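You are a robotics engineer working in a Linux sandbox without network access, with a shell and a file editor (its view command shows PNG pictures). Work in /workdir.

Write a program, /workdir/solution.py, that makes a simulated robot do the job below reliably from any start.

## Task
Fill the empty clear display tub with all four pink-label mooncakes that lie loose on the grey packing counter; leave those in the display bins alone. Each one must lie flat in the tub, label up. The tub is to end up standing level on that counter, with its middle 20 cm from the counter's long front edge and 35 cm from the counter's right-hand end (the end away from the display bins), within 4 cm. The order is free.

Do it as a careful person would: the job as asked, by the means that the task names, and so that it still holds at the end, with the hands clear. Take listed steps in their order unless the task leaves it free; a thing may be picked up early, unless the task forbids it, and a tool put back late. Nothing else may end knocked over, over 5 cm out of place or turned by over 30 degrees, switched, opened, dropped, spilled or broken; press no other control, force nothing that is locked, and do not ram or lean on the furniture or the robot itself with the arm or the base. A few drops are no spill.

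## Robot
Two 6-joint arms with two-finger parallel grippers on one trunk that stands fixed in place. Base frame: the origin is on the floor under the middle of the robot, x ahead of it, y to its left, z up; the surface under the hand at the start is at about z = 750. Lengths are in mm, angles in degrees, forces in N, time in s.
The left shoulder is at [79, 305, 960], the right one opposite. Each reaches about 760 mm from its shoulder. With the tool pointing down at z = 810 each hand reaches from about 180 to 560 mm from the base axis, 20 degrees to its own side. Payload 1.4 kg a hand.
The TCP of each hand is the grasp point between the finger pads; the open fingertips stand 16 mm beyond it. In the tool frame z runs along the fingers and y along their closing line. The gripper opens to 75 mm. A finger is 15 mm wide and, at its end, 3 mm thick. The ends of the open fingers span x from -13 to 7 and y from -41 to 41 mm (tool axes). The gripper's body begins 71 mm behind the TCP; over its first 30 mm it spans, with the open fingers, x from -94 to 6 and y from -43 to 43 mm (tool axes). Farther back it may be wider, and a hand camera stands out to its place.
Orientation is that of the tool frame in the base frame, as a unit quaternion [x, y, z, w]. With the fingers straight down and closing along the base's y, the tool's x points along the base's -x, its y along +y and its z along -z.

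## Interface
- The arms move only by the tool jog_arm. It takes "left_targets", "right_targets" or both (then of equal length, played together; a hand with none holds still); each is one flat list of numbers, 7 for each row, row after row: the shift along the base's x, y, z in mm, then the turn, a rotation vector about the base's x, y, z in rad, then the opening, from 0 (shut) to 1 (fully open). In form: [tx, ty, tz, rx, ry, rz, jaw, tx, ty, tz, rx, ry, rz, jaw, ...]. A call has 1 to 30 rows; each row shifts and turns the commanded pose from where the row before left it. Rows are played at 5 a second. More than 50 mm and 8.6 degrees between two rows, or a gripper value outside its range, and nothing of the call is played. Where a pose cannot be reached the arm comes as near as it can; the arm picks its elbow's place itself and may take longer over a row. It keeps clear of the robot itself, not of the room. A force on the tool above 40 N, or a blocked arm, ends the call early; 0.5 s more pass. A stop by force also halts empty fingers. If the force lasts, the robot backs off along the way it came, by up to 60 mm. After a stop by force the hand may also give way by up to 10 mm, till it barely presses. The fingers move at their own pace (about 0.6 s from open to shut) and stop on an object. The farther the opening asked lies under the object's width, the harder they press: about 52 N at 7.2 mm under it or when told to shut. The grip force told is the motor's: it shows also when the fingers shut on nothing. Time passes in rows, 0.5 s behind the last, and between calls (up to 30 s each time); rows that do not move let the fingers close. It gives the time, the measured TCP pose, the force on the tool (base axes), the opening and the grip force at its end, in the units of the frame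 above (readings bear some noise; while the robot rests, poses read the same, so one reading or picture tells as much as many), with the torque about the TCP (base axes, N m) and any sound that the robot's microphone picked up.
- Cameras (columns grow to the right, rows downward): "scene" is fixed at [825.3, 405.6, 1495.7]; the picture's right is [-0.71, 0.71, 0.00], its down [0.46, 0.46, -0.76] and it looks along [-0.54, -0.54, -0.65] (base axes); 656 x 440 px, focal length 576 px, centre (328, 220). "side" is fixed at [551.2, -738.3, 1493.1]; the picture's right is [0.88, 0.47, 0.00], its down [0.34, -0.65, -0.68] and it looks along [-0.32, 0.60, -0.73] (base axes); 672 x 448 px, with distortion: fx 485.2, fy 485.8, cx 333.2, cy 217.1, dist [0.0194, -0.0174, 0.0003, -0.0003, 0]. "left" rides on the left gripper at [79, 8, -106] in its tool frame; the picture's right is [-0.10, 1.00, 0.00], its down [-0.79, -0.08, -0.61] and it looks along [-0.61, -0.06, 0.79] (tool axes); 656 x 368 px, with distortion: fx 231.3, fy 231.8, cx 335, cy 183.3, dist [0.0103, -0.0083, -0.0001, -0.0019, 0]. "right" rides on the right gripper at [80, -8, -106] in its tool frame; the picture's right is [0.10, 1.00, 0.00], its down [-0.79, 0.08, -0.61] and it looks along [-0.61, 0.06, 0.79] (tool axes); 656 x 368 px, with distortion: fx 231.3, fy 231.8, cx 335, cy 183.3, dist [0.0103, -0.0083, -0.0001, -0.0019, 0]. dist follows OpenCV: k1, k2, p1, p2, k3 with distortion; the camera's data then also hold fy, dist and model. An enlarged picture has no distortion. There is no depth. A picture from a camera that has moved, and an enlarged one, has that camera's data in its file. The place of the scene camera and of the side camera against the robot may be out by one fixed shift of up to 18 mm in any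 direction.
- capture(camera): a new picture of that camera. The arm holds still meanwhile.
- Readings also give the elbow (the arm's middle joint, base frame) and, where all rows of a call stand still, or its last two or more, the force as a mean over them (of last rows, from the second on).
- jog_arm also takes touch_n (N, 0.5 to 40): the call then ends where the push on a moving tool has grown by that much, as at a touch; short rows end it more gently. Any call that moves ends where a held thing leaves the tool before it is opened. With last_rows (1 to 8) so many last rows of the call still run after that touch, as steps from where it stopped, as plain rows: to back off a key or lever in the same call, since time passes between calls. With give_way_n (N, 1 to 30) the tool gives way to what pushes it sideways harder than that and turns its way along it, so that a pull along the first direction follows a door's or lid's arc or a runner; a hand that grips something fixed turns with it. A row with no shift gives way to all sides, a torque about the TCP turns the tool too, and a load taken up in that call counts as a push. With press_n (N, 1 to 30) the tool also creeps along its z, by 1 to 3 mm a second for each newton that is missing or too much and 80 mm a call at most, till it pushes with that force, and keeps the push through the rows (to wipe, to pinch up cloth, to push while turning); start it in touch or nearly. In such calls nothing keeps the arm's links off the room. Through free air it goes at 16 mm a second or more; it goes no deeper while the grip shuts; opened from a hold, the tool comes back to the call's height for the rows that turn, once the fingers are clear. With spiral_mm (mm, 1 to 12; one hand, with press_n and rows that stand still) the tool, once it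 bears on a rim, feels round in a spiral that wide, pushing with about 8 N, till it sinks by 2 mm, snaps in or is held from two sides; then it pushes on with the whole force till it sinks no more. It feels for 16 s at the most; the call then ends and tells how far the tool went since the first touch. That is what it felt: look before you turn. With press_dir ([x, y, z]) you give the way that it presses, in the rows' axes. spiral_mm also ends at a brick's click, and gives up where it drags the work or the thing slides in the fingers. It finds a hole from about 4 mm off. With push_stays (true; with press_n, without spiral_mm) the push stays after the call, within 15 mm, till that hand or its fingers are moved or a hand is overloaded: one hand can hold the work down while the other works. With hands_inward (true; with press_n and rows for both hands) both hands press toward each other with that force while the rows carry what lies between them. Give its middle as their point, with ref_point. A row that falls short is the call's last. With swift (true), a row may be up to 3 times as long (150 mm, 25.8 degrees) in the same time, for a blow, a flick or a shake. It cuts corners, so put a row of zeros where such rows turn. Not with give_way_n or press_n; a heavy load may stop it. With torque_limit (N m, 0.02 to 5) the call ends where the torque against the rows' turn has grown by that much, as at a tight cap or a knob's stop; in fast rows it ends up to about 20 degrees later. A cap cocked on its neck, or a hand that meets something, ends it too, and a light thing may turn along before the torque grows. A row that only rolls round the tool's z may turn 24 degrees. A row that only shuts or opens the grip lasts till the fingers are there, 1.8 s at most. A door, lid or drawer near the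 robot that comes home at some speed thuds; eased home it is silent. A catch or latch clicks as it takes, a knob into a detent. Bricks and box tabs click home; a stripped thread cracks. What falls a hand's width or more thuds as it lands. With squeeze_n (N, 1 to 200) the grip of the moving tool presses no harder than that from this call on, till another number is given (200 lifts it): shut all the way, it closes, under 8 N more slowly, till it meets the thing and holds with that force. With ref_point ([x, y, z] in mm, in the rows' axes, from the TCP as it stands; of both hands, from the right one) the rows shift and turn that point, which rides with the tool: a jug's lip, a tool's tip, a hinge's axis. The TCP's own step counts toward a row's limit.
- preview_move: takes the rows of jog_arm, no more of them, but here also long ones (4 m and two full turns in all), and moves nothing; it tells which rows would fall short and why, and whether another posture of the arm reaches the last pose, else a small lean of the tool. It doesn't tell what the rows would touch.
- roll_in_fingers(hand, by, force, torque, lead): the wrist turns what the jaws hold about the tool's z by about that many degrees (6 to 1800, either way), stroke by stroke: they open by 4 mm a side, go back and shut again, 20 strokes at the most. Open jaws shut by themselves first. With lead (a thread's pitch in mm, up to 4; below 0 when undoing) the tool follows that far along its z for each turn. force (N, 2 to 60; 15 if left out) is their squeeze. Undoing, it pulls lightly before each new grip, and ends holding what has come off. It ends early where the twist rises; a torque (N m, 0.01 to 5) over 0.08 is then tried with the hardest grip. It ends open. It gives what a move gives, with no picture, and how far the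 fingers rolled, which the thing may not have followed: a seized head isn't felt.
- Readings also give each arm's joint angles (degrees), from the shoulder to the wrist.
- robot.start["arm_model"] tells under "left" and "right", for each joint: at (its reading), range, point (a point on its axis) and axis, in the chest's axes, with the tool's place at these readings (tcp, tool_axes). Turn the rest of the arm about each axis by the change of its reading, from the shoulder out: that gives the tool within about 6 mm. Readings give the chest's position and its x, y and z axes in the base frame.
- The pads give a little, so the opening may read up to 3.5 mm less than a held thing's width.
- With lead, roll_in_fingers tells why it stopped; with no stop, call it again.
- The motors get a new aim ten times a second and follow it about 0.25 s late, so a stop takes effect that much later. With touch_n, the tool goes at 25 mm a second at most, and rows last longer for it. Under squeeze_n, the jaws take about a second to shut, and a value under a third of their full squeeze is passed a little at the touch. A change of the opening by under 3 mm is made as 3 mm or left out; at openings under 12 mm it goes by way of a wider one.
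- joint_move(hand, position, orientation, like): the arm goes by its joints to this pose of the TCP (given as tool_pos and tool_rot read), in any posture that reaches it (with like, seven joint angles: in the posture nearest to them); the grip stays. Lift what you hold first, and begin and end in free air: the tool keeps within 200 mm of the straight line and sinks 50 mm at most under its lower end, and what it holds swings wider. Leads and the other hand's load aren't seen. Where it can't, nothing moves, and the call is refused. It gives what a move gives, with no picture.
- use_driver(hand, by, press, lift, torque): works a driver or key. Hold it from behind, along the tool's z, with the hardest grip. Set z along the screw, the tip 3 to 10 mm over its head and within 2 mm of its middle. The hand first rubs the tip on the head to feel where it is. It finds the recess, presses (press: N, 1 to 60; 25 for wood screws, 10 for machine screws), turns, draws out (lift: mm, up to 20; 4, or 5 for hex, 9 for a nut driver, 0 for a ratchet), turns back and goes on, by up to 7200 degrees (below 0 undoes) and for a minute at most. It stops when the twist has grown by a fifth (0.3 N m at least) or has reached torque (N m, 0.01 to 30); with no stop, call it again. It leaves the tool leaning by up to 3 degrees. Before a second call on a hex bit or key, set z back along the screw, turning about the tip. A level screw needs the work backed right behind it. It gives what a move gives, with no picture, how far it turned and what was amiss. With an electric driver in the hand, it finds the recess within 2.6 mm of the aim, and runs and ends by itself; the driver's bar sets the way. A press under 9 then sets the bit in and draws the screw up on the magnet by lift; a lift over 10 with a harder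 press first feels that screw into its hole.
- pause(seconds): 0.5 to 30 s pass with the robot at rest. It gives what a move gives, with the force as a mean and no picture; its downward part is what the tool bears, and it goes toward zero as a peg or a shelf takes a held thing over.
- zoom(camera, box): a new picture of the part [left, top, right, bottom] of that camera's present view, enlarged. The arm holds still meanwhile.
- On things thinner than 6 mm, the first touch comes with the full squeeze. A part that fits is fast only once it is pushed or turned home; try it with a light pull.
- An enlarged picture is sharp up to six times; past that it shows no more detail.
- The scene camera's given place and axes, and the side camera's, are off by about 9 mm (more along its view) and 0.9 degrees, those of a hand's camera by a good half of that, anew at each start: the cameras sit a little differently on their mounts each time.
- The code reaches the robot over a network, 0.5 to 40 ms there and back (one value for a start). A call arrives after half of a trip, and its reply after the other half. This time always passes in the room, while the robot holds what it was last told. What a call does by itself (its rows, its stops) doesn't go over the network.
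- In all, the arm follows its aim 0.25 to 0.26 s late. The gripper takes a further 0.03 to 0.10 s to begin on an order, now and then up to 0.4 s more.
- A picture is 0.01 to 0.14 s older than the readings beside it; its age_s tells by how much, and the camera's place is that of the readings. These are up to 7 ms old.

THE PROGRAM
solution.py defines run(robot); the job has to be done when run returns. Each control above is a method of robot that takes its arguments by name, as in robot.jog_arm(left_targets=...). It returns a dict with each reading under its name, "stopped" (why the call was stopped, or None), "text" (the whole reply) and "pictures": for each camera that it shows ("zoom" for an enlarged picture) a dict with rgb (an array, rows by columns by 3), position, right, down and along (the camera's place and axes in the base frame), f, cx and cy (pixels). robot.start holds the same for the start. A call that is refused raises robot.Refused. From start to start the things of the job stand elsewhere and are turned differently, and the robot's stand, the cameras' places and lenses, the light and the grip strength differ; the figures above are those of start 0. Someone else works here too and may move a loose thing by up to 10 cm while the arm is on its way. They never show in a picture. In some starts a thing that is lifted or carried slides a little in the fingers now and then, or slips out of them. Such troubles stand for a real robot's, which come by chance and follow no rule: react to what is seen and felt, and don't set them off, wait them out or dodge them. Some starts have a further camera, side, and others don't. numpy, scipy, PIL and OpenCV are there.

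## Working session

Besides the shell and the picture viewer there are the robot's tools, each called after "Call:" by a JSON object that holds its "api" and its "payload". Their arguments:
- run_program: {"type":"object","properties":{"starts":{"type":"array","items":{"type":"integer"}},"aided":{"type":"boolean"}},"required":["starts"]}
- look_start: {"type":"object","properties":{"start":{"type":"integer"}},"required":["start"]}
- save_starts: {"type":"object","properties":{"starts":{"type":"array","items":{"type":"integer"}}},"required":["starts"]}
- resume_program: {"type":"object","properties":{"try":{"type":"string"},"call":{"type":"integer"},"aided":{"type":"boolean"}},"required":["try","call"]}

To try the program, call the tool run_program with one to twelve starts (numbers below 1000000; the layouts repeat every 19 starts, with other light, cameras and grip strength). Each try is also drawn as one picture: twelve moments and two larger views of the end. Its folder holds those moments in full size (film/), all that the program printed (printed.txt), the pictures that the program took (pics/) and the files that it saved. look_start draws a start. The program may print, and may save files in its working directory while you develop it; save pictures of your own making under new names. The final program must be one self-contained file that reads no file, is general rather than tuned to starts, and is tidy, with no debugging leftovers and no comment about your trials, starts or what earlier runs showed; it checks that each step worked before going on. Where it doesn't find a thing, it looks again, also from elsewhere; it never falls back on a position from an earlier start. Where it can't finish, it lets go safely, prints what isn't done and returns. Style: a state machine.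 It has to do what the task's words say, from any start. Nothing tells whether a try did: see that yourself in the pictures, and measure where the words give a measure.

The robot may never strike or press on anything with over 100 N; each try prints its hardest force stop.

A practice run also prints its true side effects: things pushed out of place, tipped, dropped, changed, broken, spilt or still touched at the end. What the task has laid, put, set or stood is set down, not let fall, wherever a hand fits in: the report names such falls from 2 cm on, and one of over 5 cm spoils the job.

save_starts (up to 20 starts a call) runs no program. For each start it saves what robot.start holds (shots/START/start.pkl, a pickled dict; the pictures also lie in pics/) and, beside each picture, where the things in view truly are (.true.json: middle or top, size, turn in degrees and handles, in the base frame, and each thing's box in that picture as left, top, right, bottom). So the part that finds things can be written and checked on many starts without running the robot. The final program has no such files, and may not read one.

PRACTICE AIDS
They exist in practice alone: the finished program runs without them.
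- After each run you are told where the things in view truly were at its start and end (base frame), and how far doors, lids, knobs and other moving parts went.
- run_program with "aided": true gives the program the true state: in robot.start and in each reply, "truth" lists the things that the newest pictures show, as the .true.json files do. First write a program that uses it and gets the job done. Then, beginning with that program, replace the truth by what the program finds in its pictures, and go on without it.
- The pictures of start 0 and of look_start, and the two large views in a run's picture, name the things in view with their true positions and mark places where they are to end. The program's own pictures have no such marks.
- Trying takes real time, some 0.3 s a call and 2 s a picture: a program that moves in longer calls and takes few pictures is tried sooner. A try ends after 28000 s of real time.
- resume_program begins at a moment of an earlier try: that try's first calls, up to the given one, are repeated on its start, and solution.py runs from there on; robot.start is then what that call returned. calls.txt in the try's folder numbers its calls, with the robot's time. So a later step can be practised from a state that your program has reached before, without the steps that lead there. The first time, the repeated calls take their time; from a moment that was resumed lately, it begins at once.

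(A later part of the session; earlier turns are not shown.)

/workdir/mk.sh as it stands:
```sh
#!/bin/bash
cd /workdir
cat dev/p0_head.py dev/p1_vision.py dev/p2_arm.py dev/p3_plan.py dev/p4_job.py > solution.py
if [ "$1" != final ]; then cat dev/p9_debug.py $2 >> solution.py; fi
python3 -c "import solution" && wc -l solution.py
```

```bash
cd /workdir && cat dev/p4_job.py dev/p9_debug.py
```

```text
# ---------------------------------------------------------------- the job

PARKED = {"left": Pose(np.array([215.0, 480.0, 1000.0]), 0.0, 0.0),
          "right": Pose(np.array([200.0, -480.0, 1005.0]), 0.0, 0.0)}
CAKE_SQUEEZE, TUB_SQUEEZE = 4.0, 18.0
MOST_SETBACKS, MOST_STEPS = 14, 250


def carried_over(thing, old, new):
    """A thing that lies to the new frame as the given one lies to the old."""
    return replace(thing, xy=new.world(old.local(thing.xy)), yaw=thing.yaw + new.yaw - old.yaw)


def facing_like(tub, other):
    """The same tub, described with the one of its two yaws that is nearer to the other's."""
    return Frame(tub.xy, other.yaw + wrap(tub.yaw - other.yaw, 180))


def distinct(cakes):
    """The surest sighting of each cake."""
    kept = []
    for cake in sorted(cakes, key=lambda cake: (cake.label < 0.2, cake.doubt)):
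        if all(distance(cake.xy, other.xy) > 45 for other in kept):
            kept.append(cake)
    return kept


class Job:
    """The state machine.  Each state does one step, checks it and gives the next state.

    survey -> choose -> inspect -> reach -> grip -> carry -> aim -> set_down -> choose ...
    With no cake left outside:  choose -> measure -> take_tub -> slide_tub -> measure -> finish.
    A step that fails leads through recover to a new survey.
    """

    def __init__(self, robot):
        self.robot = robot
        self.arms = {hand: Arm(robot, hand) for hand in HANDS}
        self.fixed_cameras = [name for name in robot.start["pictures"] if name not in HANDS]
        self.arm = self.arms["right"]       # the one at work
        self.map = None                     # Surroundings: the tub and all cakes not in a hand
        self.counter = None                 # Frame at the counter's front right corner
        self.cake = None                    # the cake being fetched
        self.slot = None                    # its place in the tub; None to fetch it nearer first
        self.nearby = None                  # Surroundings of that cake
        self.pick = self.place = None       # the hand's poses for it
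        self.holding = False
        self.failed_picks = []
        self.tub_shift = None               # what remains of the tub's way
        self.setbacks = 0

    def run(self):
        state = self.prepare
        for _ in range(MOST_STEPS):
            try:
                state = state()
            except (Setback, self.robot.Refused) as trouble:
                print(f"{state.__name__}: {trouble}")
                self.setbacks += 1
                state = self.recover if self.setbacks <= MOST_SETBACKS else None
                if state is None:
                    break
            if state is None:
                return
        self.give_up()

    # ------------------------------------------------------------ helpers

    def park(self, arm):
        if np.linalg.norm(arm.position - PARKED[arm.hand].xyz) > 30:
            self.rise(arm)
            arm.move(PARKED[arm.hand])

    def rise(self, arm):
        """Straight up out of whatever the hand is in, then to the travel height."""
        pose = arm.pose
        if pose.xyz[2] < TRAVEL_Z - 25:
            clear = TOP + GRIP_HEIGHT + entry_height(self.map, pose.xyz[:2]) + 4
            if pose.xyz[2] < clear - 10:
                arm.move(pose.moved((clear - pose.xyz[2]) * UP), step=20.0)
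            arm.move(over(arm.hand, pose), step=30.0)

    def work_with(self, hand):
        self.arm = self.arms[hand]
        for arm in self.arms.values():
            if arm is not self.arm:
                self.park(arm)

    def on_counter(self, xy, margin=0.0):
        local = self.counter.local(xy)
        return np.all((local > margin) & (local < COUNTER_SIZE - margin), axis=-1)

    def lies_well(self, cake):
        return self.map.in_tub(cake.xy) and cake.label > 0.2

    def see_tub(self, view):
        """Find the tub near where the map has it, and move it in the map with what it holds."""
        sight = find_tub(view, self.map.tub)
        if sight is None:
            raise Setback("the tub does not show where it was")
        old, sight.tub = self.map.tub, facing_like(sight.tub, self.map.tub)
        cakes = [carried_over(c, old, sight.tub) if self.map.in_tub(c.xy) else c for c in self.map.cakes]
        self.map = Surroundings(sight.tub, cakes)
        return sight

    def see_cake(self, view, expected, within, leeway):
        """The cake that shows nearest to the expected one, and all that show."""
        seen = find_cakes(view, TUB_FLOOR if self.map.in_tub(expected.xy) else TOP, leeway)
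        cake = min(seen, key=lambda c: distance(c.xy, expected.xy), default=None)
        if cake is None or distance(cake.xy, expected.xy) > within:
            raise Setback("the cake does not show where it was")
        return cake, seen

    def check_hold(self):
        if self.arm.width < 30:
            self.holding = False
            raise Setback("the cake is not in the fingers")

    # ------------------------------------------------------------ getting to know the counter

    def prepare(self):
        """Move the hands aside, and find where their cameras sit by the fingertips in view."""
        for hand, arm in self.arms.items():
            views = [View(self.robot.start["pictures"][hand], arm.position)]
            arm.move(PARKED[hand])
            shift = camera_shift(views + [arm.look()], arm.position, arm.rotation, arm.width)
            if shift is not None:
                arm.camera_shift = shift
        return self.survey

    def survey(self):
        """Map the tub, the counter and the cakes, each as it lies to the tub."""
        for arm in self.arms.values():
            self.park(arm)
        views = [View(self.robot.capture(camera=name)["pictures"][name]) for name in self.fixed_cameras]
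        sights = sorted(filter(None, map(find_tub, views)), key=lambda sight: -sight.score)
        rough = sights[0].tub if sights else self.search_tub()
        self.work_with(min(HANDS, key=lambda hand: distance(BASES[hand], rough.xy)))
        self.arm.move(look_pose(self.arm.hand, rough.xy, 390.0))
        close = find_tub(self.arm.look(), rough)
        if close is None:
            raise Setback("the tub does not show in the hand's camera")
        askew = wrap(rough.yaw - close.tub.yaw, 180)
        pivot = self.arm.position[:2]
        tub = Frame(pivot + turn2(askew) @ (close.tub.xy - pivot), rough.yaw)
        sights = [s for s in sights + [close] if distance(s.tub.xy, tub.xy) < 80]
        self.map = Surroundings(tub, [])
        if self.counter is None:
            self.counter = self.search_counter(sights)
        self.add_cakes([carried_over(cake, facing_like(sight.tub, tub), tub)
                        for sight in sights for cake in find_cakes(sight.view, TOP + 1)])
        return self.choose if len(self.map.cakes) >= CAKE_COUNT else self.search_cakes

    def add_cakes(self, sightings):
        sightings = [c for c in sightings if self.on_counter(c.xy, -20)]
        self.map.cakes = distinct(self.map.cakes + sightings)[:CAKE_COUNT]

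    def sweep(self):
        """Views of the counter from the hands, one place after the other."""
        for hand, places in (("right", [(420, -520), (420, -250), (560, -80)]),
                             ("left", [(400, 60), (620, 180), (420, 330), (380, 560)])):
            self.work_with(hand)
            for xy in places:
                self.arm.move(look_pose(hand, np.array(xy, float), 380.0))
                yield self.arm.look()

    def search_tub(self):
        for view in self.sweep():
            sight = find_tub(view)
            if sight is not None and np.sum(sight.sides > 80) >= 3:
                return sight.tub
        raise Setback("the tub shows nowhere")

    def search_cakes(self):
        for view in self.sweep():
            self.add_cakes(find_cakes(view, TOP + 1))
            if len(self.map.cakes) >= CAKE_COUNT:
                break
        return self.choose

    def search_counter(self, sights):
        """The corner from the right hand's camera, the run of the front edge from a fixed one."""
        self.work_with("right")
        for shift in ((0, 0, 0), (-20, -130, 0), (50, 100, 0), (0, -230, -20)):
            self.arm.move(PARKED["right"].moved(shift))
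            found = find_counter(self.arm.look(), self.arm.position[:2] + (230, 100))
            if found is not None and found[1]:
                break
        else:
            raise Setback("the counter's corner does not show")
        corner = found[0]
        for sight in sights:
            found = None if sight.view.on_hand else find_counter(sight.view, sight.tub.xy)
            if found is not None:
                edge = carried_over(found[0], facing_like(sight.tub, self.map.tub), self.map.tub)
                across, along = edge.local(corner.xy)
                if abs(across) < 60:
                    return Frame(edge.world([0.0, along]), edge.yaw)
        return corner

    # ------------------------------------------------------------ the cakes

    def choose(self):
        loose = [cake for cake in self.map.cakes if not self.lies_well(cake)]
        if not loose:
            if len(self.map.cakes) < CAKE_COUNT:
                raise Setback("a cake shows nowhere")
            return self.measure
        move = choose_move(loose, self.map)
        if move is None:
            raise Setback("a cake lies out of reach")
        self.cake, hand, self.slot = move
        self.work_with(hand)
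        return self.inspect

    def plan_pick(self):
        hand = self.arm.hand
        options = pick_options(hand, self.cake, self.nearby)
        for failed in self.failed_picks:
            if distance(failed.xyz, self.cake.xy) < 40:
                options.costs += 15 * (np.abs(wrap(options.yaws - failed.yaw)) < 25)
        cost, self.pick = options.costs.min(), options.pose(int(options.costs.min(1).argmin()))
        if cost >= BARRED:
            raise Setback("the cake lies out of this hand's reach")
        if self.slot is not None:
            direct, pick = transfer(options, place_options(hand, self.slot, self.map))
            if direct < cost + RELAY_COST:
                self.pick = pick

    def inspect(self):
        """Look at the cake and at what stands round it, and choose the grip."""
        self.arm.move(look_pose(self.arm.hand, self.cake.xy))
        view = self.arm.look()
        cake, seen = self.see_cake(view, self.cake, 60, 2.0)
        self.map = self.map.without(self.cake)
        drift = self.cake.xy - cake.xy if distance(self.cake.xy, cake.xy) < 30 else np.zeros(2)
        clutter = find_clutter(view, self.map.tub, seen + self.map.cakes)
        clutter = clutter[self.on_counter(clutter, 55)]
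        unseen = [c for c in self.map.cakes if all(distance(c.xy, s.xy) > 55 for s in seen)]
        self.cake, self.nearby = cake, Surroundings(self.map.tub, seen + unseen, clutter)
        self.plan_pick()
        return self.reach

    def reach(self):
        """Steer the open fingers over the cake by the hand's camera."""
        arm = self.arm
        arm.move(over(arm.hand, self.pick), within=10)
        cake, _ = self.see_cake(arm.look(), self.cake, 45, 4.0)
        drift = cake.xy - self.cake.xy
        others = [replace(c, xy=c.xy + drift) for c in self.nearby.without(self.cake).cakes]
        self.cake, self.nearby = cake, Surroundings(self.map.tub, others, self.nearby.clutter + drift)
        self.plan_pick()
        arm.move(over(arm.hand, self.pick), within=15)
        entry = entry_height(self.map, cake.xy) * UP
        for _ in range(4):
            arm.move(self.pick.moved(entry + 22 * UP), within=8, step=25.0)
            arm.lower(self.pick.moved(entry), 22.0)
            ahead, aside, _ = self.follow()
            if abs(ahead) < 12 and abs(aside) < 7:
                return self.grip
        raise Setback("the hand does not settle over the cake")

    def follow(self):
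        """See the cake from close by; gives how far ahead, aside and up the pose for its grip is."""
        cake = follow_cake(self.arm.look(), self.cake)
        if cake is None:
            raise Setback("the cake does not show before the fingers")
        self.cake = cake
        self.pick.xyz = grip_position(cake.xy, cake.base, self.pick.yaw, self.pick.tilt)
        return (self.pick.xyz - self.arm.position) @ turn3(self.pick.yaw * UP)

    def grip(self):
        """Pass the fingers down beside the cake, see that it lies between them, and close them."""
        arm = self.arm
        self.failed_picks.append(self.pick)
        arm.move(self.pick.moved(26 * UP), within=3, step=14.0)
        arm.lower(self.pick.moved(3 * UP), 12.0)
        for _ in range(3):
            ahead, aside, up = self.follow()
            if abs(aside) > 9 or up < -14:
                raise Setback("the fingers have not passed beside the cake")
            if abs(ahead) < 4 and -2.5 < up < 4:
                break
            arm.glide(self.pick, 14.0)
        arm.grip(0.0, CAKE_SQUEEZE)
        self.check_hold()
        self.failed_picks.pop()
        self.holding = True
        return self.carry

    def plan_place(self):
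        """The pose for the slot that was meant; failing that another slot, or a free place."""
        def ways(spots):
            for xy, extra in spots:
                options = place_options(self.arm.hand, xy, self.map)
                costs = options.costs.min(1) + tipping_cost(TILTS - self.pick.tilt) + extra
                yield costs.min(), xy, options.pose(int(costs.argmin()))

        slots = [(xy, cost + (10 if self.slot is not None and distance(xy, self.slot) > 60 else 0))
                 for xy, cost in tub_slots(self.map)]
        best = min(ways(slots), key=lambda way: way[0])
        if best[0] > 1.5 * RELAY_COST:
            spots = relay_spots(replace(self.map, clutter=self.nearby.clutter), self.counter)
            spots = [(xy, 1.5 * RELAY_COST + rank / 2) for rank, xy in enumerate(spots[:25])]
            best = min([best, *ways(spots)], key=lambda way: way[0])
        if best[0] >= BARRED:
            raise Setback("there is no place for the cake")
        _, self.slot, self.place = best

    def carry(self):
        self.rise(self.arm)
        self.check_hold()
        self.plan_place()
        self.arm.move(over(self.arm.hand, self.place), step=35.0)
        self.check_hold()
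        return self.aim if self.map.in_tub(self.slot) else self.set_down

    def aim(self):
        """See the tub from over the slot, and follow it if it is not quite there."""
        for _ in range(3):
            old = self.map.tub
            self.see_tub(self.arm.look())
            slot = self.map.tub.world(old.local(self.slot))
            shift, self.slot = slot - self.slot, slot
            if np.linalg.norm(shift) < 18:
                self.place = self.place.moved(at_height(shift, 0.0))
                return self.set_down
            self.plan_place()
            self.arm.move(over(self.arm.hand, self.place), step=35.0)
            self.check_hold()
            if not self.map.in_tub(self.slot):
                return self.set_down
        raise Setback("the tub does not stay in its place")

    def set_down(self):
        arm = self.arm
        tipped = abs(self.place.tilt - self.pick.tilt)
        goal = self.place.moved((1 + tipped / 5) * UP)
        arm.move(self.place.moved(entry_height(self.map, self.slot) * UP), within=4, step=25.0)
        self.check_hold()
        if arm.lower(goal, 25.0) > 14:
            raise Setback("the hand is held up on its way down")
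        arm.grip(OPENING, CAKE_SQUEEZE)
        self.holding = False
        self.rise(arm)
        cake, _ = self.see_cake(arm.look(), Cake(self.slot, 0.0), 40, 4.0)
        self.map.cakes.append(cake)
        return self.choose

    # ------------------------------------------------------------ the tub

    def measure(self):
        """See how far the tub stands from its place, with it and the corner in one picture."""
        goal = self.counter.world([GOAL_FROM_FRONT, GOAL_FROM_END])
        self.tub_shift = goal - self.map.tub.xy
        if np.linalg.norm(self.tub_shift) > 70:
            return self.take_tub
        self.work_with("right")
        for spot in ((15, 260), (0, 200), (35, 310)):
            self.arm.move(Pose(at_height(self.counter.world(spot), PARKED["right"].xyz[2]), self.counter.yaw, 0.0))
            sight = self.see_tub(self.arm.look())
            found = find_counter(sight.view, sight.tub.xy)
            if found is not None and found[1] and distance(found[0].xy, self.counter.xy) < 80:
                self.counter = found[0]
                self.tub_shift = self.counter.world([GOAL_FROM_FRONT, GOAL_FROM_END]) - sight.tub.xy
                return self.take_tub if np.linalg.norm(self.tub_shift) > 12 else self.finish
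        self.counter = None
        raise Setback("the counter's corner does not show where it was")

    def wall_pose(self):
        """The right hand astride the middle of the tub's right-hand wall."""
        tub = self.map.tub
        middles = tub.world(np.r_[np.diag(RIM_HALF - 1), -np.diag(RIM_HALF - 1)])
        xyz = at_height(middles[middles[:, 1].argmin()], RIM_Z - 19)
        yaw = wrap(tub.yaw, 90)
        tilts = np.arange(10.0, 41.0, 5.0)
        slack = np.min([joint_slack("right", np.tile(xyz + shift, (len(tilts), 1)), orientation(yaw, tilts))
                        for shift in (60 * UP, at_height(self.tub_shift, 0.0))], axis=0)
        return Pose(xyz, yaw, tilts[np.argmax(np.minimum(slack, 20))])

    def take_tub(self):
        self.work_with("right")
        arm, before = self.arm, self.map.tub.xy
        arm.move(over("right", self.wall_pose()), within=10)
        if distance(self.see_tub(arm.look()).tub.xy, before) > 40:
            return self.measure
        pose = self.wall_pose()
        arm.grip(55.0, TUB_SQUEEZE)
        arm.move(pose.moved(55 * UP), within=4, step=25.0)
        if arm.lower(pose, 20.0) > 10:
            raise Setback("the hand is held up on its way down")
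        arm.grip(0.0, TUB_SQUEEZE)
        if arm.width > 15:
            raise Setback("the fingers have met something else than the wall")
        return self.slide_tub

    def slide_tub(self):
        arm, tub = self.arm, self.map.tub
        arm.move(arm.pose.moved(at_height(self.tub_shift, 0.0)), within=5, step=18.0)
        arm.grip(55.0, TUB_SQUEEZE)
        arm.move(arm.pose.moved(55 * UP), step=20.0)
        arm.grip(OPENING, TUB_SQUEEZE)
        moved = Frame(tub.xy + self.tub_shift, tub.yaw)
        self.map = Surroundings(moved, [carried_over(cake, tub, moved) for cake in self.map.cakes])
        self.rise(arm)
        return self.measure

    # ------------------------------------------------------------ endings

    def finish(self):
        for arm in self.arms.values():
            self.park(arm)
        print("Done: the four cakes lie in the tub, and it stands at its place.")

    def let_go(self):
        """Put a held cake back where it was, open the fingers and lift the hand clear."""
        arm = self.arm
        if self.holding and arm.width > 30:
            self.rise(arm)
            arm.move(over(arm.hand, self.pick), step=30.0)
            arm.move(self.pick.moved(entry_height(self.map, self.pick.xyz[:2]) * UP), within=5, step=25.0)
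            arm.lower(self.pick.moved(2 * UP))
        self.holding = False
        arm.grip(OPENING, CAKE_SQUEEZE)
        self.rise(arm)

    def recover(self):
        self.let_go()
        return self.survey

    def give_up(self):
        try:
            self.let_go()
            for arm in self.arms.values():
                self.park(arm)
        except (Setback, self.robot.Refused) as trouble:
            print(f"give_up: {trouble}")
        print("Not done.")


def run(robot):
    Job(robot).run()


# ================= practice harness
import pickle as _pk
np.set_printoptions(precision=1, suppress=True, linewidth=220)
_LOG = []
_F = open('dbg.txt', 'w') if __name__ != 'solution' or __import__('os').getcwd() != '/workdir' else None
_print = print
def dbg(*a): _print(*a, file=_F, flush=True)
def print(*a): _print(str(a[0])[:70]); dbg(*a)
class _R:
    def __init__(s, r):
        s.r = r; s.start = r.start; s.Refused = r.Refused; s.truth = {}; s.n = 0; s.last = r.start; s.state = ''
        s.note(r.start)
    def note(s, d):
        if d.get('truth'): s.truth = d['truth']
    def jog_arm(s, **k):
        d = s.r.jog_arm(**k); s.n += 1; s.last = d
        h = 'left' if 'left_targets' in k else 'right'
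        if d['stopped']: dbg('   STOP', s.n, d['stopped'][:150], d[h + '_tool_pos'], d[h + '_contact_force'])
        _LOG.append(dict(kind='jog', n=s.n, state=s.state, hand=h, args={a: b for a, b in k.items()}, reply={a: b for a, b in d.items() if a != 'pictures'}))
        return d
    def capture(s, **k):
        d = s.r.capture(**k); s.n += 1; s.note(d)
        c = k['camera']; p = dict(d['pictures'][c]); p['rgb'] = cv2.imencode('.png', p['rgb'])[1]
        _LOG.append(dict(kind='cap', n=s.n, state=s.state, camera=c, picture=p, truth=d.get('truth'), last={a: b for a, b in s.last.items() if a not in ('pictures', 'arm_model')},
                         shift=_J.arms[c].camera_shift.copy() if c in HANDS else None, tub=_J.map.tub if _J.map else None))
        _LOG[-1]['tub'] = _LOG[-1]['tub'] and (_LOG[-1]['tub'].xy.copy(), _LOG[-1]['tub'].yaw)
        return d
    def __getattr__(s, a): return getattr(s.r, a)
def _true(name, xy):
    ts = [t for t in (_J.robot.truth or []) if t['name'] == name and 'centre' in t]
    return np.array(min(ts, key=lambda t: distance(t['centre'], xy))['centre']) if ts else None
def _fc(c):
    t = _true('mooncake', c.xy)
    return f"{c.xy} y{wrap(c.yaw):.0f} b{c.base:.1f} l{c.label:.2f} m{c.misfit:.1f}" + ('' if t is None else f" err{c.xy - t[:2]}")
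def _wrap_state(name):
    f = getattr(Job, name)
    def g(self):
        self.robot.state = name
        nxt = f(self); a = self.arm; o = ''
        if name in ('survey', 'search_cakes'):
            t = _true('clear display tub', self.map.tub.xy)
            o = f"tub {self.map.tub.xy} {self.map.tub.yaw:.1f} true {t} counter {self.counter.xy} {self.counter.yaw:.1f}" + ''.join('\n      ' + _fc(c) for c in self.map.cakes)
        if name == 'prepare': o = str([x.camera_shift for x in self.arms.values()])
        if name == 'choose' and nxt == self.inspect: o = f"{a.hand} {self.cake.xy} -> {self.slot}"
        if name == 'inspect':
            d = np.linalg.norm(self.nearby.clutter - self.cake.xy, axis=1)
            o = f"{_fc(self.cake)} pick {self.pick.yaw:.0f}/{self.pick.tilt:.0f} clutter {np.sum(d < 150)} nearest {d.min() if len(d) else 0:.0f}"
        if name == 'reach': o = f"{_fc(self.cake)} pick {self.pick.yaw:.0f}/{self.pick.tilt:.0f}"
        if name == 'grip': o = f"off {a.position - self.pick.xyz} z {a.position[2]} w {a.width}"
        if name in ('carry', 'aim'): o = f"slot {self.slot} {self.place.yaw:.0f}/{self.place.tilt:.0f} w {a.width} tub {self.map.tub.xy} {self.map.tub.yaw:.1f}"
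        if name == 'set_down': o = _fc(self.map.cakes[-1]) + f" off slot {self.map.cakes[-1].xy - self.slot}"
        if name in ('measure', 'take_tub', 'slide_tub'): o = f"shift {self.tub_shift} tub {self.map.tub.xy} {self.map.tub.yaw:.1f} true {_true('clear display tub', self.map.tub.xy)} counter {self.counter.xy} {self.counter.yaw:.1f} w {a.width}"
        dbg(f"[{self.robot.n} {self.robot.last['clock']:.0f}s] {name} {o}")
        return nxt
    g.__name__ = name
    setattr(Job, name, g)
for _n in 'prepare survey search_cakes choose inspect reach grip carry aim set_down measure take_tub slide_tub finish recover'.split():
    _wrap_state(_n)
_follow = Job.follow
def _f2(self):
    r = _follow(self); dbg(f"      follow {r} {_fc(self.cake)}"); return r
Job.follow = _f2
def run(robot):
    global _J
    _J = Job(_R(robot))
    try: _J.run()
    finally: _pk.dump(_LOG, open('log.pkl', 'wb'))
```

```bash
cd /workdir && ./mk.sh dev && cat dev/lib.py dev/v_calls.py dev/t_vis.py && timeout 550 python3 dev/t_vis.py $(seq 0 18) 2>&1 | tail -50
```

```text
1418 solution.py
import pickle,sys,glob,re
exec(''.join(open(f'/workdir/dev/{f}.py').read() for f in('p0_head','p1_vision','p2_arm','p3_plan','p4_job')))
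np.set_printoptions(precision=1,suppress=True,linewidth=200)
def rundir(r): r=str(r).split(':'); return glob.glob(f'/workdir/runs/{int(r[0]):03d}_start'+(r[1] if len(r)>1 else '*'))[0]
def load(r): return pickle.load(open(rundir(r)+'/log.pkl','rb'))
def view_of(e):
    p=dict(e['picture']); p['rgb']=cv2.imdecode(p['rgb'],1); c=e['camera']
    if c not in HANDS: return View(p)
    v=View(p,e['last'][c+'_tool_pos']); v.place+=Rotation.from_quat(e['last'][c+'_tool_rot']).as_matrix()@e['shift']; return v
def truths(e,name): return [t for t in (e['truth'] or []) if t['name']==name and 'centre' in t]
def draw_cake(im,v,k,col=(0,255,0)):
    h=cv2.convexHull(np.rint(v.project(cake_outline(k))*16).astype(np.int32)); cv2.polylines(im,[h],True,col,1,cv2.LINE_AA,4)
def draw_tub(im,v,t,col=(0,255,255)):
    for p in v.project(at_height(t.world(RIM_POINTS),RIM_Z)):
        if v.shows(p): cv2.circle(im,tuple(np.rint(p).astype(int)),1,col,-1)
def sheet(ims,cols,path='/workdir/tmp/a.png',scale=1):
    h=max(i.shape[0] for i in ims); w=max(i.shape[1] for i in ims); rows=-(-len(ims)//cols)
    o=np.zeros((rows*h,cols*w,3),np.uint8)
    for n,i in enumerate(ims): o[n//cols*h:n//cols*h+i.shape[0],n%cols*w:n%cols*w+i.shape[1]]=i
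    if scale!=1: o=cv2.resize(o,None,fx=scale,fy=scale,interpolation=cv2.INTER_AREA if scale<1 else cv2.INTER_CUBIC)
    cv2.imwrite(path,o[...,::-1])
def tag(im,s): cv2.putText(im,s,(3,14),0,0.5,(0,0,255),1,cv2.LINE_AA); return im
exec(open('/workdir/dev/lib.py').read())
r,a,b=sys.argv[1],int(sys.argv[2]),int(sys.argv[3]); ims=[]
for e in load(r):
    if a<=e['n']<=b:
        if e['kind']=='jog':
            h=e['hand'];d=e['reply'];rows=np.array(e['args'][h+'_targets']).reshape(-1,7)
            print(e['n'],e['state'][:7],h[0],len(rows),'d',rows[:,:3].sum(0),'j%.1f'%rows[-1,6],'->',np.array(d[h+'_tool_pos']),'F',np.array(d[h+'_contact_force']),'w',d[h+'_width'],d[h+'_gripper_force'],(d['stopped'] or '')[:16],(d['stopped'] or '')[30:52],' '.join(l for l in d['text'].split('\n') if 'sound' in l or 'heard' in l))
        else:
            print(e['n'],e['state'][:7],'cap',e['camera'],[(t['centre'],t.get('top_z')) for t in truths(e,'mooncake') if distance(t['centre'],e['last'].get(e['camera']+'_tool_pos',t['centre']))<130] if len(sys.argv)>4 else '')
            ims.append(tag(view_of(e).rgb.copy(),f"{e['n']} {e['state']}"))
if ims: sheet(ims[:12],3 if len(ims)>4 else 2,scale=0.7 if len(ims)>4 else 1)
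import sys,pickle,json,time
import numpy as np
src=''.join(open(f'dev/{f}.py').read() for f in('p0_head','p1_vision')); exec(src)
np.set_printoptions(precision=1,suppress=True,linewidth=200)
E={c:[] for c in('scene','side','right','left')};SH={h:[] for h in HANDS};CO=[]
for s in map(int,sys.argv[1:]):
    d=pickle.load(open(f'shots/{s}/start.pkl','rb'))
    th=[t for c in d['pictures'] for t in json.load(open(f'shots/{s}/pics/000_{c}.true.json'))['things']]
    T=[Frame(np.array(t['centre'][:2]),t['yaw']) for t in th if t['name']=='clear display tub' and 'centre' in t][0]
    top=[np.array(t['top'][:2])-[400,785] for t in th if t['name']=='packing counter'][0]
    K={tuple(t['centre']):t['yaw'] for t in th if t['name']=='mooncake'}
    exp=None;o=f'{s}'
    for c in ('scene','side','right','left'):
        if c not in d['pictures']: continue
        v=View(d['pictures'][c],d[c+'_tool_pos'] if c in HANDS else None)
        if c in HANDS:
            R=Rotation.from_quat(d[c+'_tool_rot']).as_matrix()
            sh=camera_shift([v],np.array(d[c+'_tool_pos']),R,d[c+'_width'])
            if sh is None: o+=' NOTIP'
            else: SH[c].append(sh); v.place=v.place+R@sh
        r=find_tub(v,exp if c in HANDS else None)
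        if r is None: print(s,c,'NONE'); continue
        if c=='scene': exp=r.tub
        dy=wrap(r.tub.yaw-T.yaw,180)
        F=Frame(r.tub.xy,T.yaw+dy)
        ks=find_cakes(r.view);o+=f' |{c[:2]} n{len(ks)}'
        for k in ks:
            p=T.world(F.local(k.xy)); q=min(K,key=lambda q:distance(p,q))
            E[c].append([distance(p,q),abs(wrap(k.yaw-dy-K[q])),k.base-750,k.label,k.misfit,k.doubt])
            if distance(p,q)>25: o+=f' BAD{np.array(E[c][-1])}'
        co=find_counter(r.view,r.tub.xy)
        if co is None: o+=' -'
        else:
            e=T.world(F.local(co[0].xy))-top; a=co[0].yaw-dy
            if co[1]: o+=f' C{e}'; CO.append(e)
            else: o+=f' e{e[0]+np.tan(np.radians(a))*(e[1]+top[1]-T.xy[1]):.0f}'
    print(o)
for c in E: a=np.array(E[c]); print(c,len(a),np.median(a,0),np.percentile(a,90,0))
for h in SH: print(h,np.mean(SH[h],0),np.std(SH[h],0))
print(np.median(CO,0),np.std(CO,0))
0 |sc n4 C[2.6 1.5] |si n4 e3 |ri n4 e4 |le n3 BAD[48.1  2.4  0.5  1.3  1.1  5.5] BAD[30.6  0.1  0.5  1.3  1.3  7.9] BAD[44.2  7.2 -0.   1.4  0.9  6.4] -
1 |sc n4 C[-4.9 -1.9] |si n4 e3 |ri n4 e4 |le n4 e2
2 |sc n4 e4 |si n5 BAD[307.1 176.9   0.    0.    1.3   9. ] C[ -61.6 -125. ] |ri n3 e2 |le n2 C[  5.1 646.7]
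3 |sc n4 C[3.2 1.9] |si n4 e5 |ri n3 e3 |le n3 e3
4 |sc n4 C[ 1.2 -0.9] |si n4 C[ 3.1 -2. ] |ri n4 e2 |le n4 e5
5 |sc n4 C[3.5 0. ] |si n4 e5 |ri n4 - |le n2 e3
6 |sc n4 C[8.8 0.1] |si n4 - |ri n3 e3 |le n4 e2
7 |sc n4 e5 |si n4 C[1.7 2.9] |ri n3 e3 |le n4 e2
8 |sc n4 C[5.8 1. ] |si n4 C[ 4.8 -1.7] |ri n3 e3 |le n2 e1
9 |sc n4 C[9.9 1.4] |si n4 C[ 7.1 -4. ] |ri n3 - |le n4 e3
10 |sc n4 e4 |si n4 e39 |ri n3 e4 |le n3 -
11 |sc n4 C[5.  4.5] |si n4 e6 |ri n3 e3 |le n4 e3
12 |sc n4 e5 |si n4 - |ri n4 e3 |le n4 e2
13 |sc n4 C[ 5.3 -2.5] |si n4 e2 |ri n5 BAD[435.5 168.7  -0.2   0.    1.5  12.5] e3 |le n2 e3
14 |sc n4 C[6.3 4.8] |si n3 C[  9.3 -16.1] |ri n3 e3 |le n3 e3
15 |sc n4 C[2.7 3.4] |si n4 e5 |ri n4 e4 |le n4 e2
16 |sc n4 e4 |si n5 BAD[510.6 168.5   0.2   0.    1.5   8.7] C[2. 3.] |ri n3 e3 |le n2 e1
17 |sc n4 C[ 7.6 -3.3] |si n5 BAD[379.6 155.8   0.1   0.    1.4   9.4] C[  13.3 -240.2] |ri n4 - |le n3 e3
18 |sc n4 e4 |si n4 e5 |ri n4 - |le n3 e4
scene 76 [ 2.8  1.6 -0.1  1.1  0.6  3.8] [ 5.1  5.4 -0.1  1.2  0.9  6.8]
side 78 [ 2.9  1.4 -0.1  1.   0.5  4.1] [10.4  7.2 -0.   1.2  1.3  9.2]
right 67 [ 3.2  2.2 -0.2  1.1  0.6  4.6] [7.5 5.3 0.1 1.2 0.9 7.8]
left 60 [ 3.6  2.4 -0.2  1.1  0.5  5.2] [ 7.8 42.3  0.2  1.2  1.3 12.5]
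left [0.8 1.  2.1] [4.9 3.6 5.8]
right [-1.   0.7  3.3] [3.8 2.5 5.3]
[4.9 0. ] [ 14.3 149. ]
```

Call:
{"api": "run_program", "payload": {"starts": [2,5,7,8,9,10], "aided": true}}

```text
start 2: the program ran to its end; ended at 341 s after 249 calls; force stops 0; side effects: none; picture: runs/011_start2/film.png
truly, at the start (base frame, mm): mooncake middle [363.0, 265.0, 762.0], turned -104.0 degrees; clear display tub top [371.0, -94.0, 754.0], turned -88.0 degrees; mooncake middle [475.0, 192.0, 762.0], turned 15.0 degrees; mooncake middle [407.0, -417.0, 762.0], turned -177.0 degrees; mooncake middle [736.0, 137.0, 762.0], turned -45.0 degrees; clear display tub middle [371.0, -94.0, 787.0], turned -88.0 degrees; packing counter top [630.0, 185.0, 750.0], turned -90.0 degrees; shop scale tare button middle [577.0, 515.0, 814.0], slid to -0.0 (shut 0.0, open 2.0)
truly, at the end (base frame, mm): mooncake middle [375.0, -184.0, 766.0]; clear display tub top [424.0, -245.0, 754.0], turned -88.0 degrees; mooncake middle [475.0, -306.0, 766.0]; mooncake middle [379.0, -307.0, 766.0]; mooncake middle [469.0, -182.0, 766.0]; clear display tub middle [424.0, -245.0, 787.0], turned -88.0 degrees; packing counter top [630.0, 185.0, 750.0], turned -90.0 degrees; shop scale tare button middle [577.0, 515.0, 814.0], slid to -0.0 (shut 0.0, open 2.0)
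truly, parts that move: shop scale tare button slides from 0 (shut) to 2 (open) mm: -0 at the start, -0 to -0 on the way, -0 at the end; right counter cupboard door turns from 0 (shut) to 108 (open) degrees: 0 at the start, 0 to 0 on the way, 0 at the end; left counter cupboard door turns from 0 (shut) to 108 (open) degrees: 0 at the start, 0 to 0 on the way, 0 at the end; green print button slides from 0 (shut) to 3 (open) mm: -0 at the start, -0 to -0 on the way, -0 at the end; printer power switch turns from -10 (shut) to 10 (open) degrees: 10 at the start, 10 to 10 on the way, 10 at the end; printer cover turns from 0 (shut) to 105 (open) degrees: -0 at the start, -0 to -0 on the way, -0 at the end
grip: the left arm does not get to [728. 138. 794.]
grip: the fingers have not passed beside the cake
grip: the left arm does not get to [731. 139. 795.]
grip: the cake does not show before the fingers
Done: the four cakes lie in the tub, and it stands at its place.

start 5: the program ran to its end; ended at 700 s after 443 calls; force stops 0; side effects: none; picture: runs/011_start5/film.png
truly, at the start (base frame, mm): mooncake middle [266.0, 151.0, 762.0], turned 177.0 degrees; clear display tub top [410.0, -129.0, 754.0], turned 11.0 degrees; mooncake middle [466.0, 224.0, 762.0], turned 57.0 degrees; mooncake middle [329.0, -364.0, 762.0], turned 170.0 degrees; mooncake middle [579.0, 237.0, 762.0], turned 109.0 degrees; clear display tub middle [410.0, -129.0, 787.0], turned 11.0 degrees; packing counter top [630.0, 135.0, 750.0], turned -90.0 degrees
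truly, at the end (base frame, mm): mooncake middle [505.0, -335.0, 766.0]; clear display tub top [434.0, -295.0, 754.0], turned 11.0 degrees; mooncake middle [488.0, -237.0, 766.0]; mooncake middle [383.0, -354.0, 766.0]; mooncake middle [371.0, -262.0, 766.0]; clear display tub middle [434.0, -295.0, 787.0], turned 11.0 degrees; packing counter top [630.0, 135.0, 750.0], turned -90.0 degrees; shop scale tare button middle [577.0, 465.0, 814.0], slid to -0.0 (shut 0.0, open 2.0)
truly, parts that move: shop scale tare button slides from 0 (shut) to 2 (open) mm: -0 at the start, -0 to -0 on the way, -0 at the end; printer power switch turns from -10 (shut) to 10 (open) degrees: 10 at the start, 10 to 10 on the way, 10 at the end; green print button slides from 0 (shut) to 3 (open) mm: -0 at the start, -0 to -0 on the way, -0 at the end; printer cover turns from 0 (shut) to 105 (open) degrees: -0 at the start, -0 to -0 on the way, -0 at the end; left counter cupboard door turns from 0 (shut) to 108 (open) degrees: 0 at the start, 0 to 0 on the way, 0 at the end; second counter drawer slides from 0 (shut) to 475 (open) mm: 0 at the start, 0 to 0 on the way, 0 at the end
aim: the tub does not stay in its place
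aim: the tub does not stay in its place
aim: the tub does not stay in its place
aim: the tub does not stay in its place
aim: the tub does not stay in its place
aim: the tub does not stay in its place
reach: the cake does not show before the fingers
Done: the four cakes lie in the tub, and it stands at its place.

start 7: the program ran to its end; ended at 253 s after 156 calls; force stops 0; side effects: none; picture: runs/011_start7/film.png
truly, at the start (base frame, mm): mooncake middle [390.0, 196.0, 762.0], turned -2.0 degrees; clear display tub top [476.0, -32.0, 754.0], turned 7.0 degrees; mooncake middle [496.0, 231.0, 762.0], turned -117.0 degrees; mooncake middle [461.0, -255.0, 762.0], turned -52.0 degrees; mooncake middle [672.0, 319.0, 762.0], turned -143.0 degrees; clear display tub middle [476.0, -32.0, 787.0], turned 7.0 degrees; packing counter top [680.0, 185.0, 750.0], turned -90.0 degrees
truly, at the end (base frame, mm): mooncake middle [543.0, -189.0, 766.0]; clear display tub top [485.0, -245.0, 754.0], turned 7.0 degrees; mooncake middle [422.0, -204.0, 767.0]; mooncake middle [429.0, -299.0, 766.0]; mooncake middle [550.0, -293.0, 766.0]; clear display tub middle [485.0, -245.0, 787.0], turned 7.0 degrees; packing counter top [680.0, 185.0, 750.0], turned -90.0 degrees
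truly, parts that move: shop scale tare button slides from 0 (shut) to 2 (open) mm: -0 at the start, -0 to -0 on the way, -0 at the end; left counter cupboard door turns from 0 (shut) to 108 (open) degrees: 0 at the start, 0 to 0 on the way, 0 at the end; green print button slides from 0 (shut) to 3 (open) mm: -0 at the start, -0 to -0 on the way, -0 at the end; printer power switch turns from -10 (shut) to 10 (open) degrees: 10 at the start, 10 to 10 on the way, 10 at the end; printer cover turns from 0 (shut) to 105 (open) degrees: -0 at the start, -0 to -0 on the way, -0 at the end
Done: the four cakes lie in the tub, and it stands at its place.

start 8: the program ran to its end; ended at 249 s after 172 calls; force stops 0; side effects: none; picture: runs/011_start8/film.png
truly, at the start (base frame, mm): mooncake middle [404.0, 267.0, 762.0], turned 69.0 degrees; clear display tub top [459.0, -53.0, 754.0], turned 8.0 degrees; mooncake middle [540.0, 187.0, 762.0], turned -68.0 degrees; mooncake middle [349.0, -399.0, 762.0], turned 118.0 degrees; mooncake middle [659.0, 255.0, 762.0], turned 115.0 degrees; clear display tub middle [459.0, -53.0, 787.0], turned 8.0 degrees; packing counter top [680.0, 185.0, 750.0], turned -90.0 degrees; shop scale tare button middle [627.0, 515.0, 814.0], slid to -0.0 (shut 0.0, open 2.0)
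truly, at the end (base frame, mm): mooncake middle [419.0, -213.0, 767.0]; clear display tub top [486.0, -249.0, 754.0], turned 8.0 degrees; mooncake middle [534.0, -190.0, 766.0]; mooncake middle [431.0, -303.0, 766.0]; mooncake middle [547.0, -294.0, 766.0]; clear display tub middle [486.0, -249.0, 787.0], turned 8.0 degrees; packing counter top [680.0, 185.0, 750.0], turned -90.0 degrees
truly, parts that move: shop scale tare button slides from 0 (shut) to 2 (open) mm: -0 at the start, -0 to -0 on the way, -0 at the end; right counter cupboard door turns from 0 (shut) to 108 (open) degrees: 0 at the start, 0 to 0 on the way, 0 at the end; left counter cupboard door turns from 0 (shut) to 108 (open) degrees: 0 at the start, 0 to 0 on the way, 0 at the end; green print button slides from 0 (shut) to 3 (open) mm: -0 at the start, -0 to -0 on the way, -0 at the end; printer power switch turns from -10 (shut) to 10 (open) degrees: 10 at the start, 10 to 10 on the way, 10 at the end; printer cover turns from 0 (shut) to 105 (open) degrees: -0 at the start, -0 to -0 on the way, -0 at the end
reach: the cake does not show before the fingers
Done: the four cakes lie in the tub, and it stands at its place.

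start 9: the program ran to its end; ended at 396 s after 284 calls; force stops 0; side effects: none; picture: runs/011_start9/film.png
truly, at the start (base frame, mm): mooncake middle [299.0, 170.0, 762.0], turned 134.0 degrees; clear display tub top [354.0, -154.0, 754.0], turned 87.0 degrees; mooncake middle [462.0, 208.0, 762.0], turned 159.0 degrees; mooncake middle [324.0, -546.0, 762.0], turned -76.0 degrees; mooncake middle [700.0, 66.0, 762.0], turned 25.0 degrees; clear display tub middle [354.0, -154.0, 787.0], turned 87.0 degrees; packing counter top [630.0, 185.0, 750.0], turned -90.0 degrees
truly, at the end (base frame, mm): mooncake middle [372.0, -187.0, 766.0]; clear display tub top [431.0, -253.0, 754.0], turned 88.0 degrees; mooncake middle [477.0, -192.0, 766.0]; mooncake middle [385.0, -311.0, 766.0]; mooncake middle [481.0, -316.0, 766.0]; clear display tub middle [431.0, -253.0, 787.0], turned 88.0 degrees; packing counter top [630.0, 185.0, 750.0], turned -90.0 degrees; shop scale tare button middle [577.0, 515.0, 814.0], slid to -0.0 (shut 0.0, open 2.0)
truly, parts that move: shop scale tare button slides from 0 (shut) to 2 (open) mm: -0 at the start, -0 to -0 on the way, -0 at the end; green print button slides from 0 (shut) to 3 (open) mm: -0 at the start, -0 to -0 on the way, -0 at the end; printer power switch turns from -10 (shut) to 10 (open) degrees: 10 at the start, 10 to 10 on the way, 10 at the end; left counter cupboard door turns from 0 (shut) to 108 (open) degrees: 0 at the start, 0 to 0 on the way, 0 at the end; right counter cupboard door turns from 0 (shut) to 108 (open) degrees: 0 at the start, 0 to 0 on the way, 0 at the end; printer cover turns from 0 (shut) to 105 (open) degrees: -0 at the start, -0 to -0 on the way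, -0 at the end
grip: the fingers have not passed beside the cake
grip: the fingers have not passed beside the cake
grip: the fingers have not passed beside the cake
grip: the cake does not show before the fingers
grip: the fingers have not passed beside the cake
Done: the four cakes lie in the tub, and it stands at its place.

start 10: the program ran to its end; ended at 242 s after 173 calls; force stops 0; side effects: none; picture: runs/011_start10/film.png
truly, at the start (base frame, mm): mooncake middle [347.0, 369.0, 762.0], turned -62.0 degrees; clear display tub top [341.0, 15.0, 754.0], turned 89.0 degrees; mooncake middle [490.0, 235.0, 762.0], turned 101.0 degrees; mooncake middle [291.0, -234.0, 762.0], turned 62.0 degrees; mooncake middle [608.0, 248.0, 762.0], turned -39.0 degrees; clear display tub middle [341.0, 15.0, 787.0], turned 89.0 degrees; packing counter top [580.0, 85.0, 750.0], turned -90.0 degrees; shop scale tare button middle [527.0, 415.0, 814.0], slid to -0.0 (shut 0.0, open 2.0); red-label pastry middle [670.0, 39.0, 762.0], turned -90.0 degrees
truly, at the end (base frame, mm): mooncake middle [337.0, -293.0, 766.0]; clear display tub top [383.0, -354.0, 754.0], turned 90.0 degrees; mooncake middle [423.0, -422.0, 766.0]; mooncake middle [334.0, -420.0, 766.0]; mooncake middle [433.0, -295.0, 766.0]; clear display tub middle [383.0, -354.0, 787.0], turned 90.0 degrees; packing counter top [580.0, 85.0, 750.0], turned -90.0 degrees; shop scale tare button middle [527.0, 415.0, 814.0], slid to -0.0 (shut 0.0, open 2.0); top counter drawer middle [454.0, 547.0, 647.0], slid to 0.0 (shut 0.0, open 475.0)
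truly, parts that move: shop scale tare button slides from 0 (shut) to 2 (open) mm: -0 at the start, -0 to -0 on the way, -0 at the end; top counter drawer slides from 0 (shut) to 475 (open) mm: 0 at the start, 0 to 0 on the way, 0 at the end; printer power switch turns from -10 (shut) to 10 (open) degrees: 10 at the start, 10 to 10 on the way, 10 at the end; green print button slides from 0 (shut) to 3 (open) mm: -0 at the start, -0 to -0 on the way, -0 at the end; printer cover turns from 0 (shut) to 105 (open) degrees: -0 at the start, -0 to -0 on the way, -0 at the end; left counter cupboard door turns from 0 (shut) to 108 (open) degrees: 0 at the start, 0 to 0 on the way, 0 at the end; second counter drawer slides from 0 (shut) to 475 (open) mm: 0 at the start, 0 to 0 on the way, 0 at the end; third counter drawer slides from 0 (shut) to 475 (open) mm: 0 at the start, 0 to 0 on the way, 0 at the end
Done: the four cakes lie in the tub, and it stands at its place.
```

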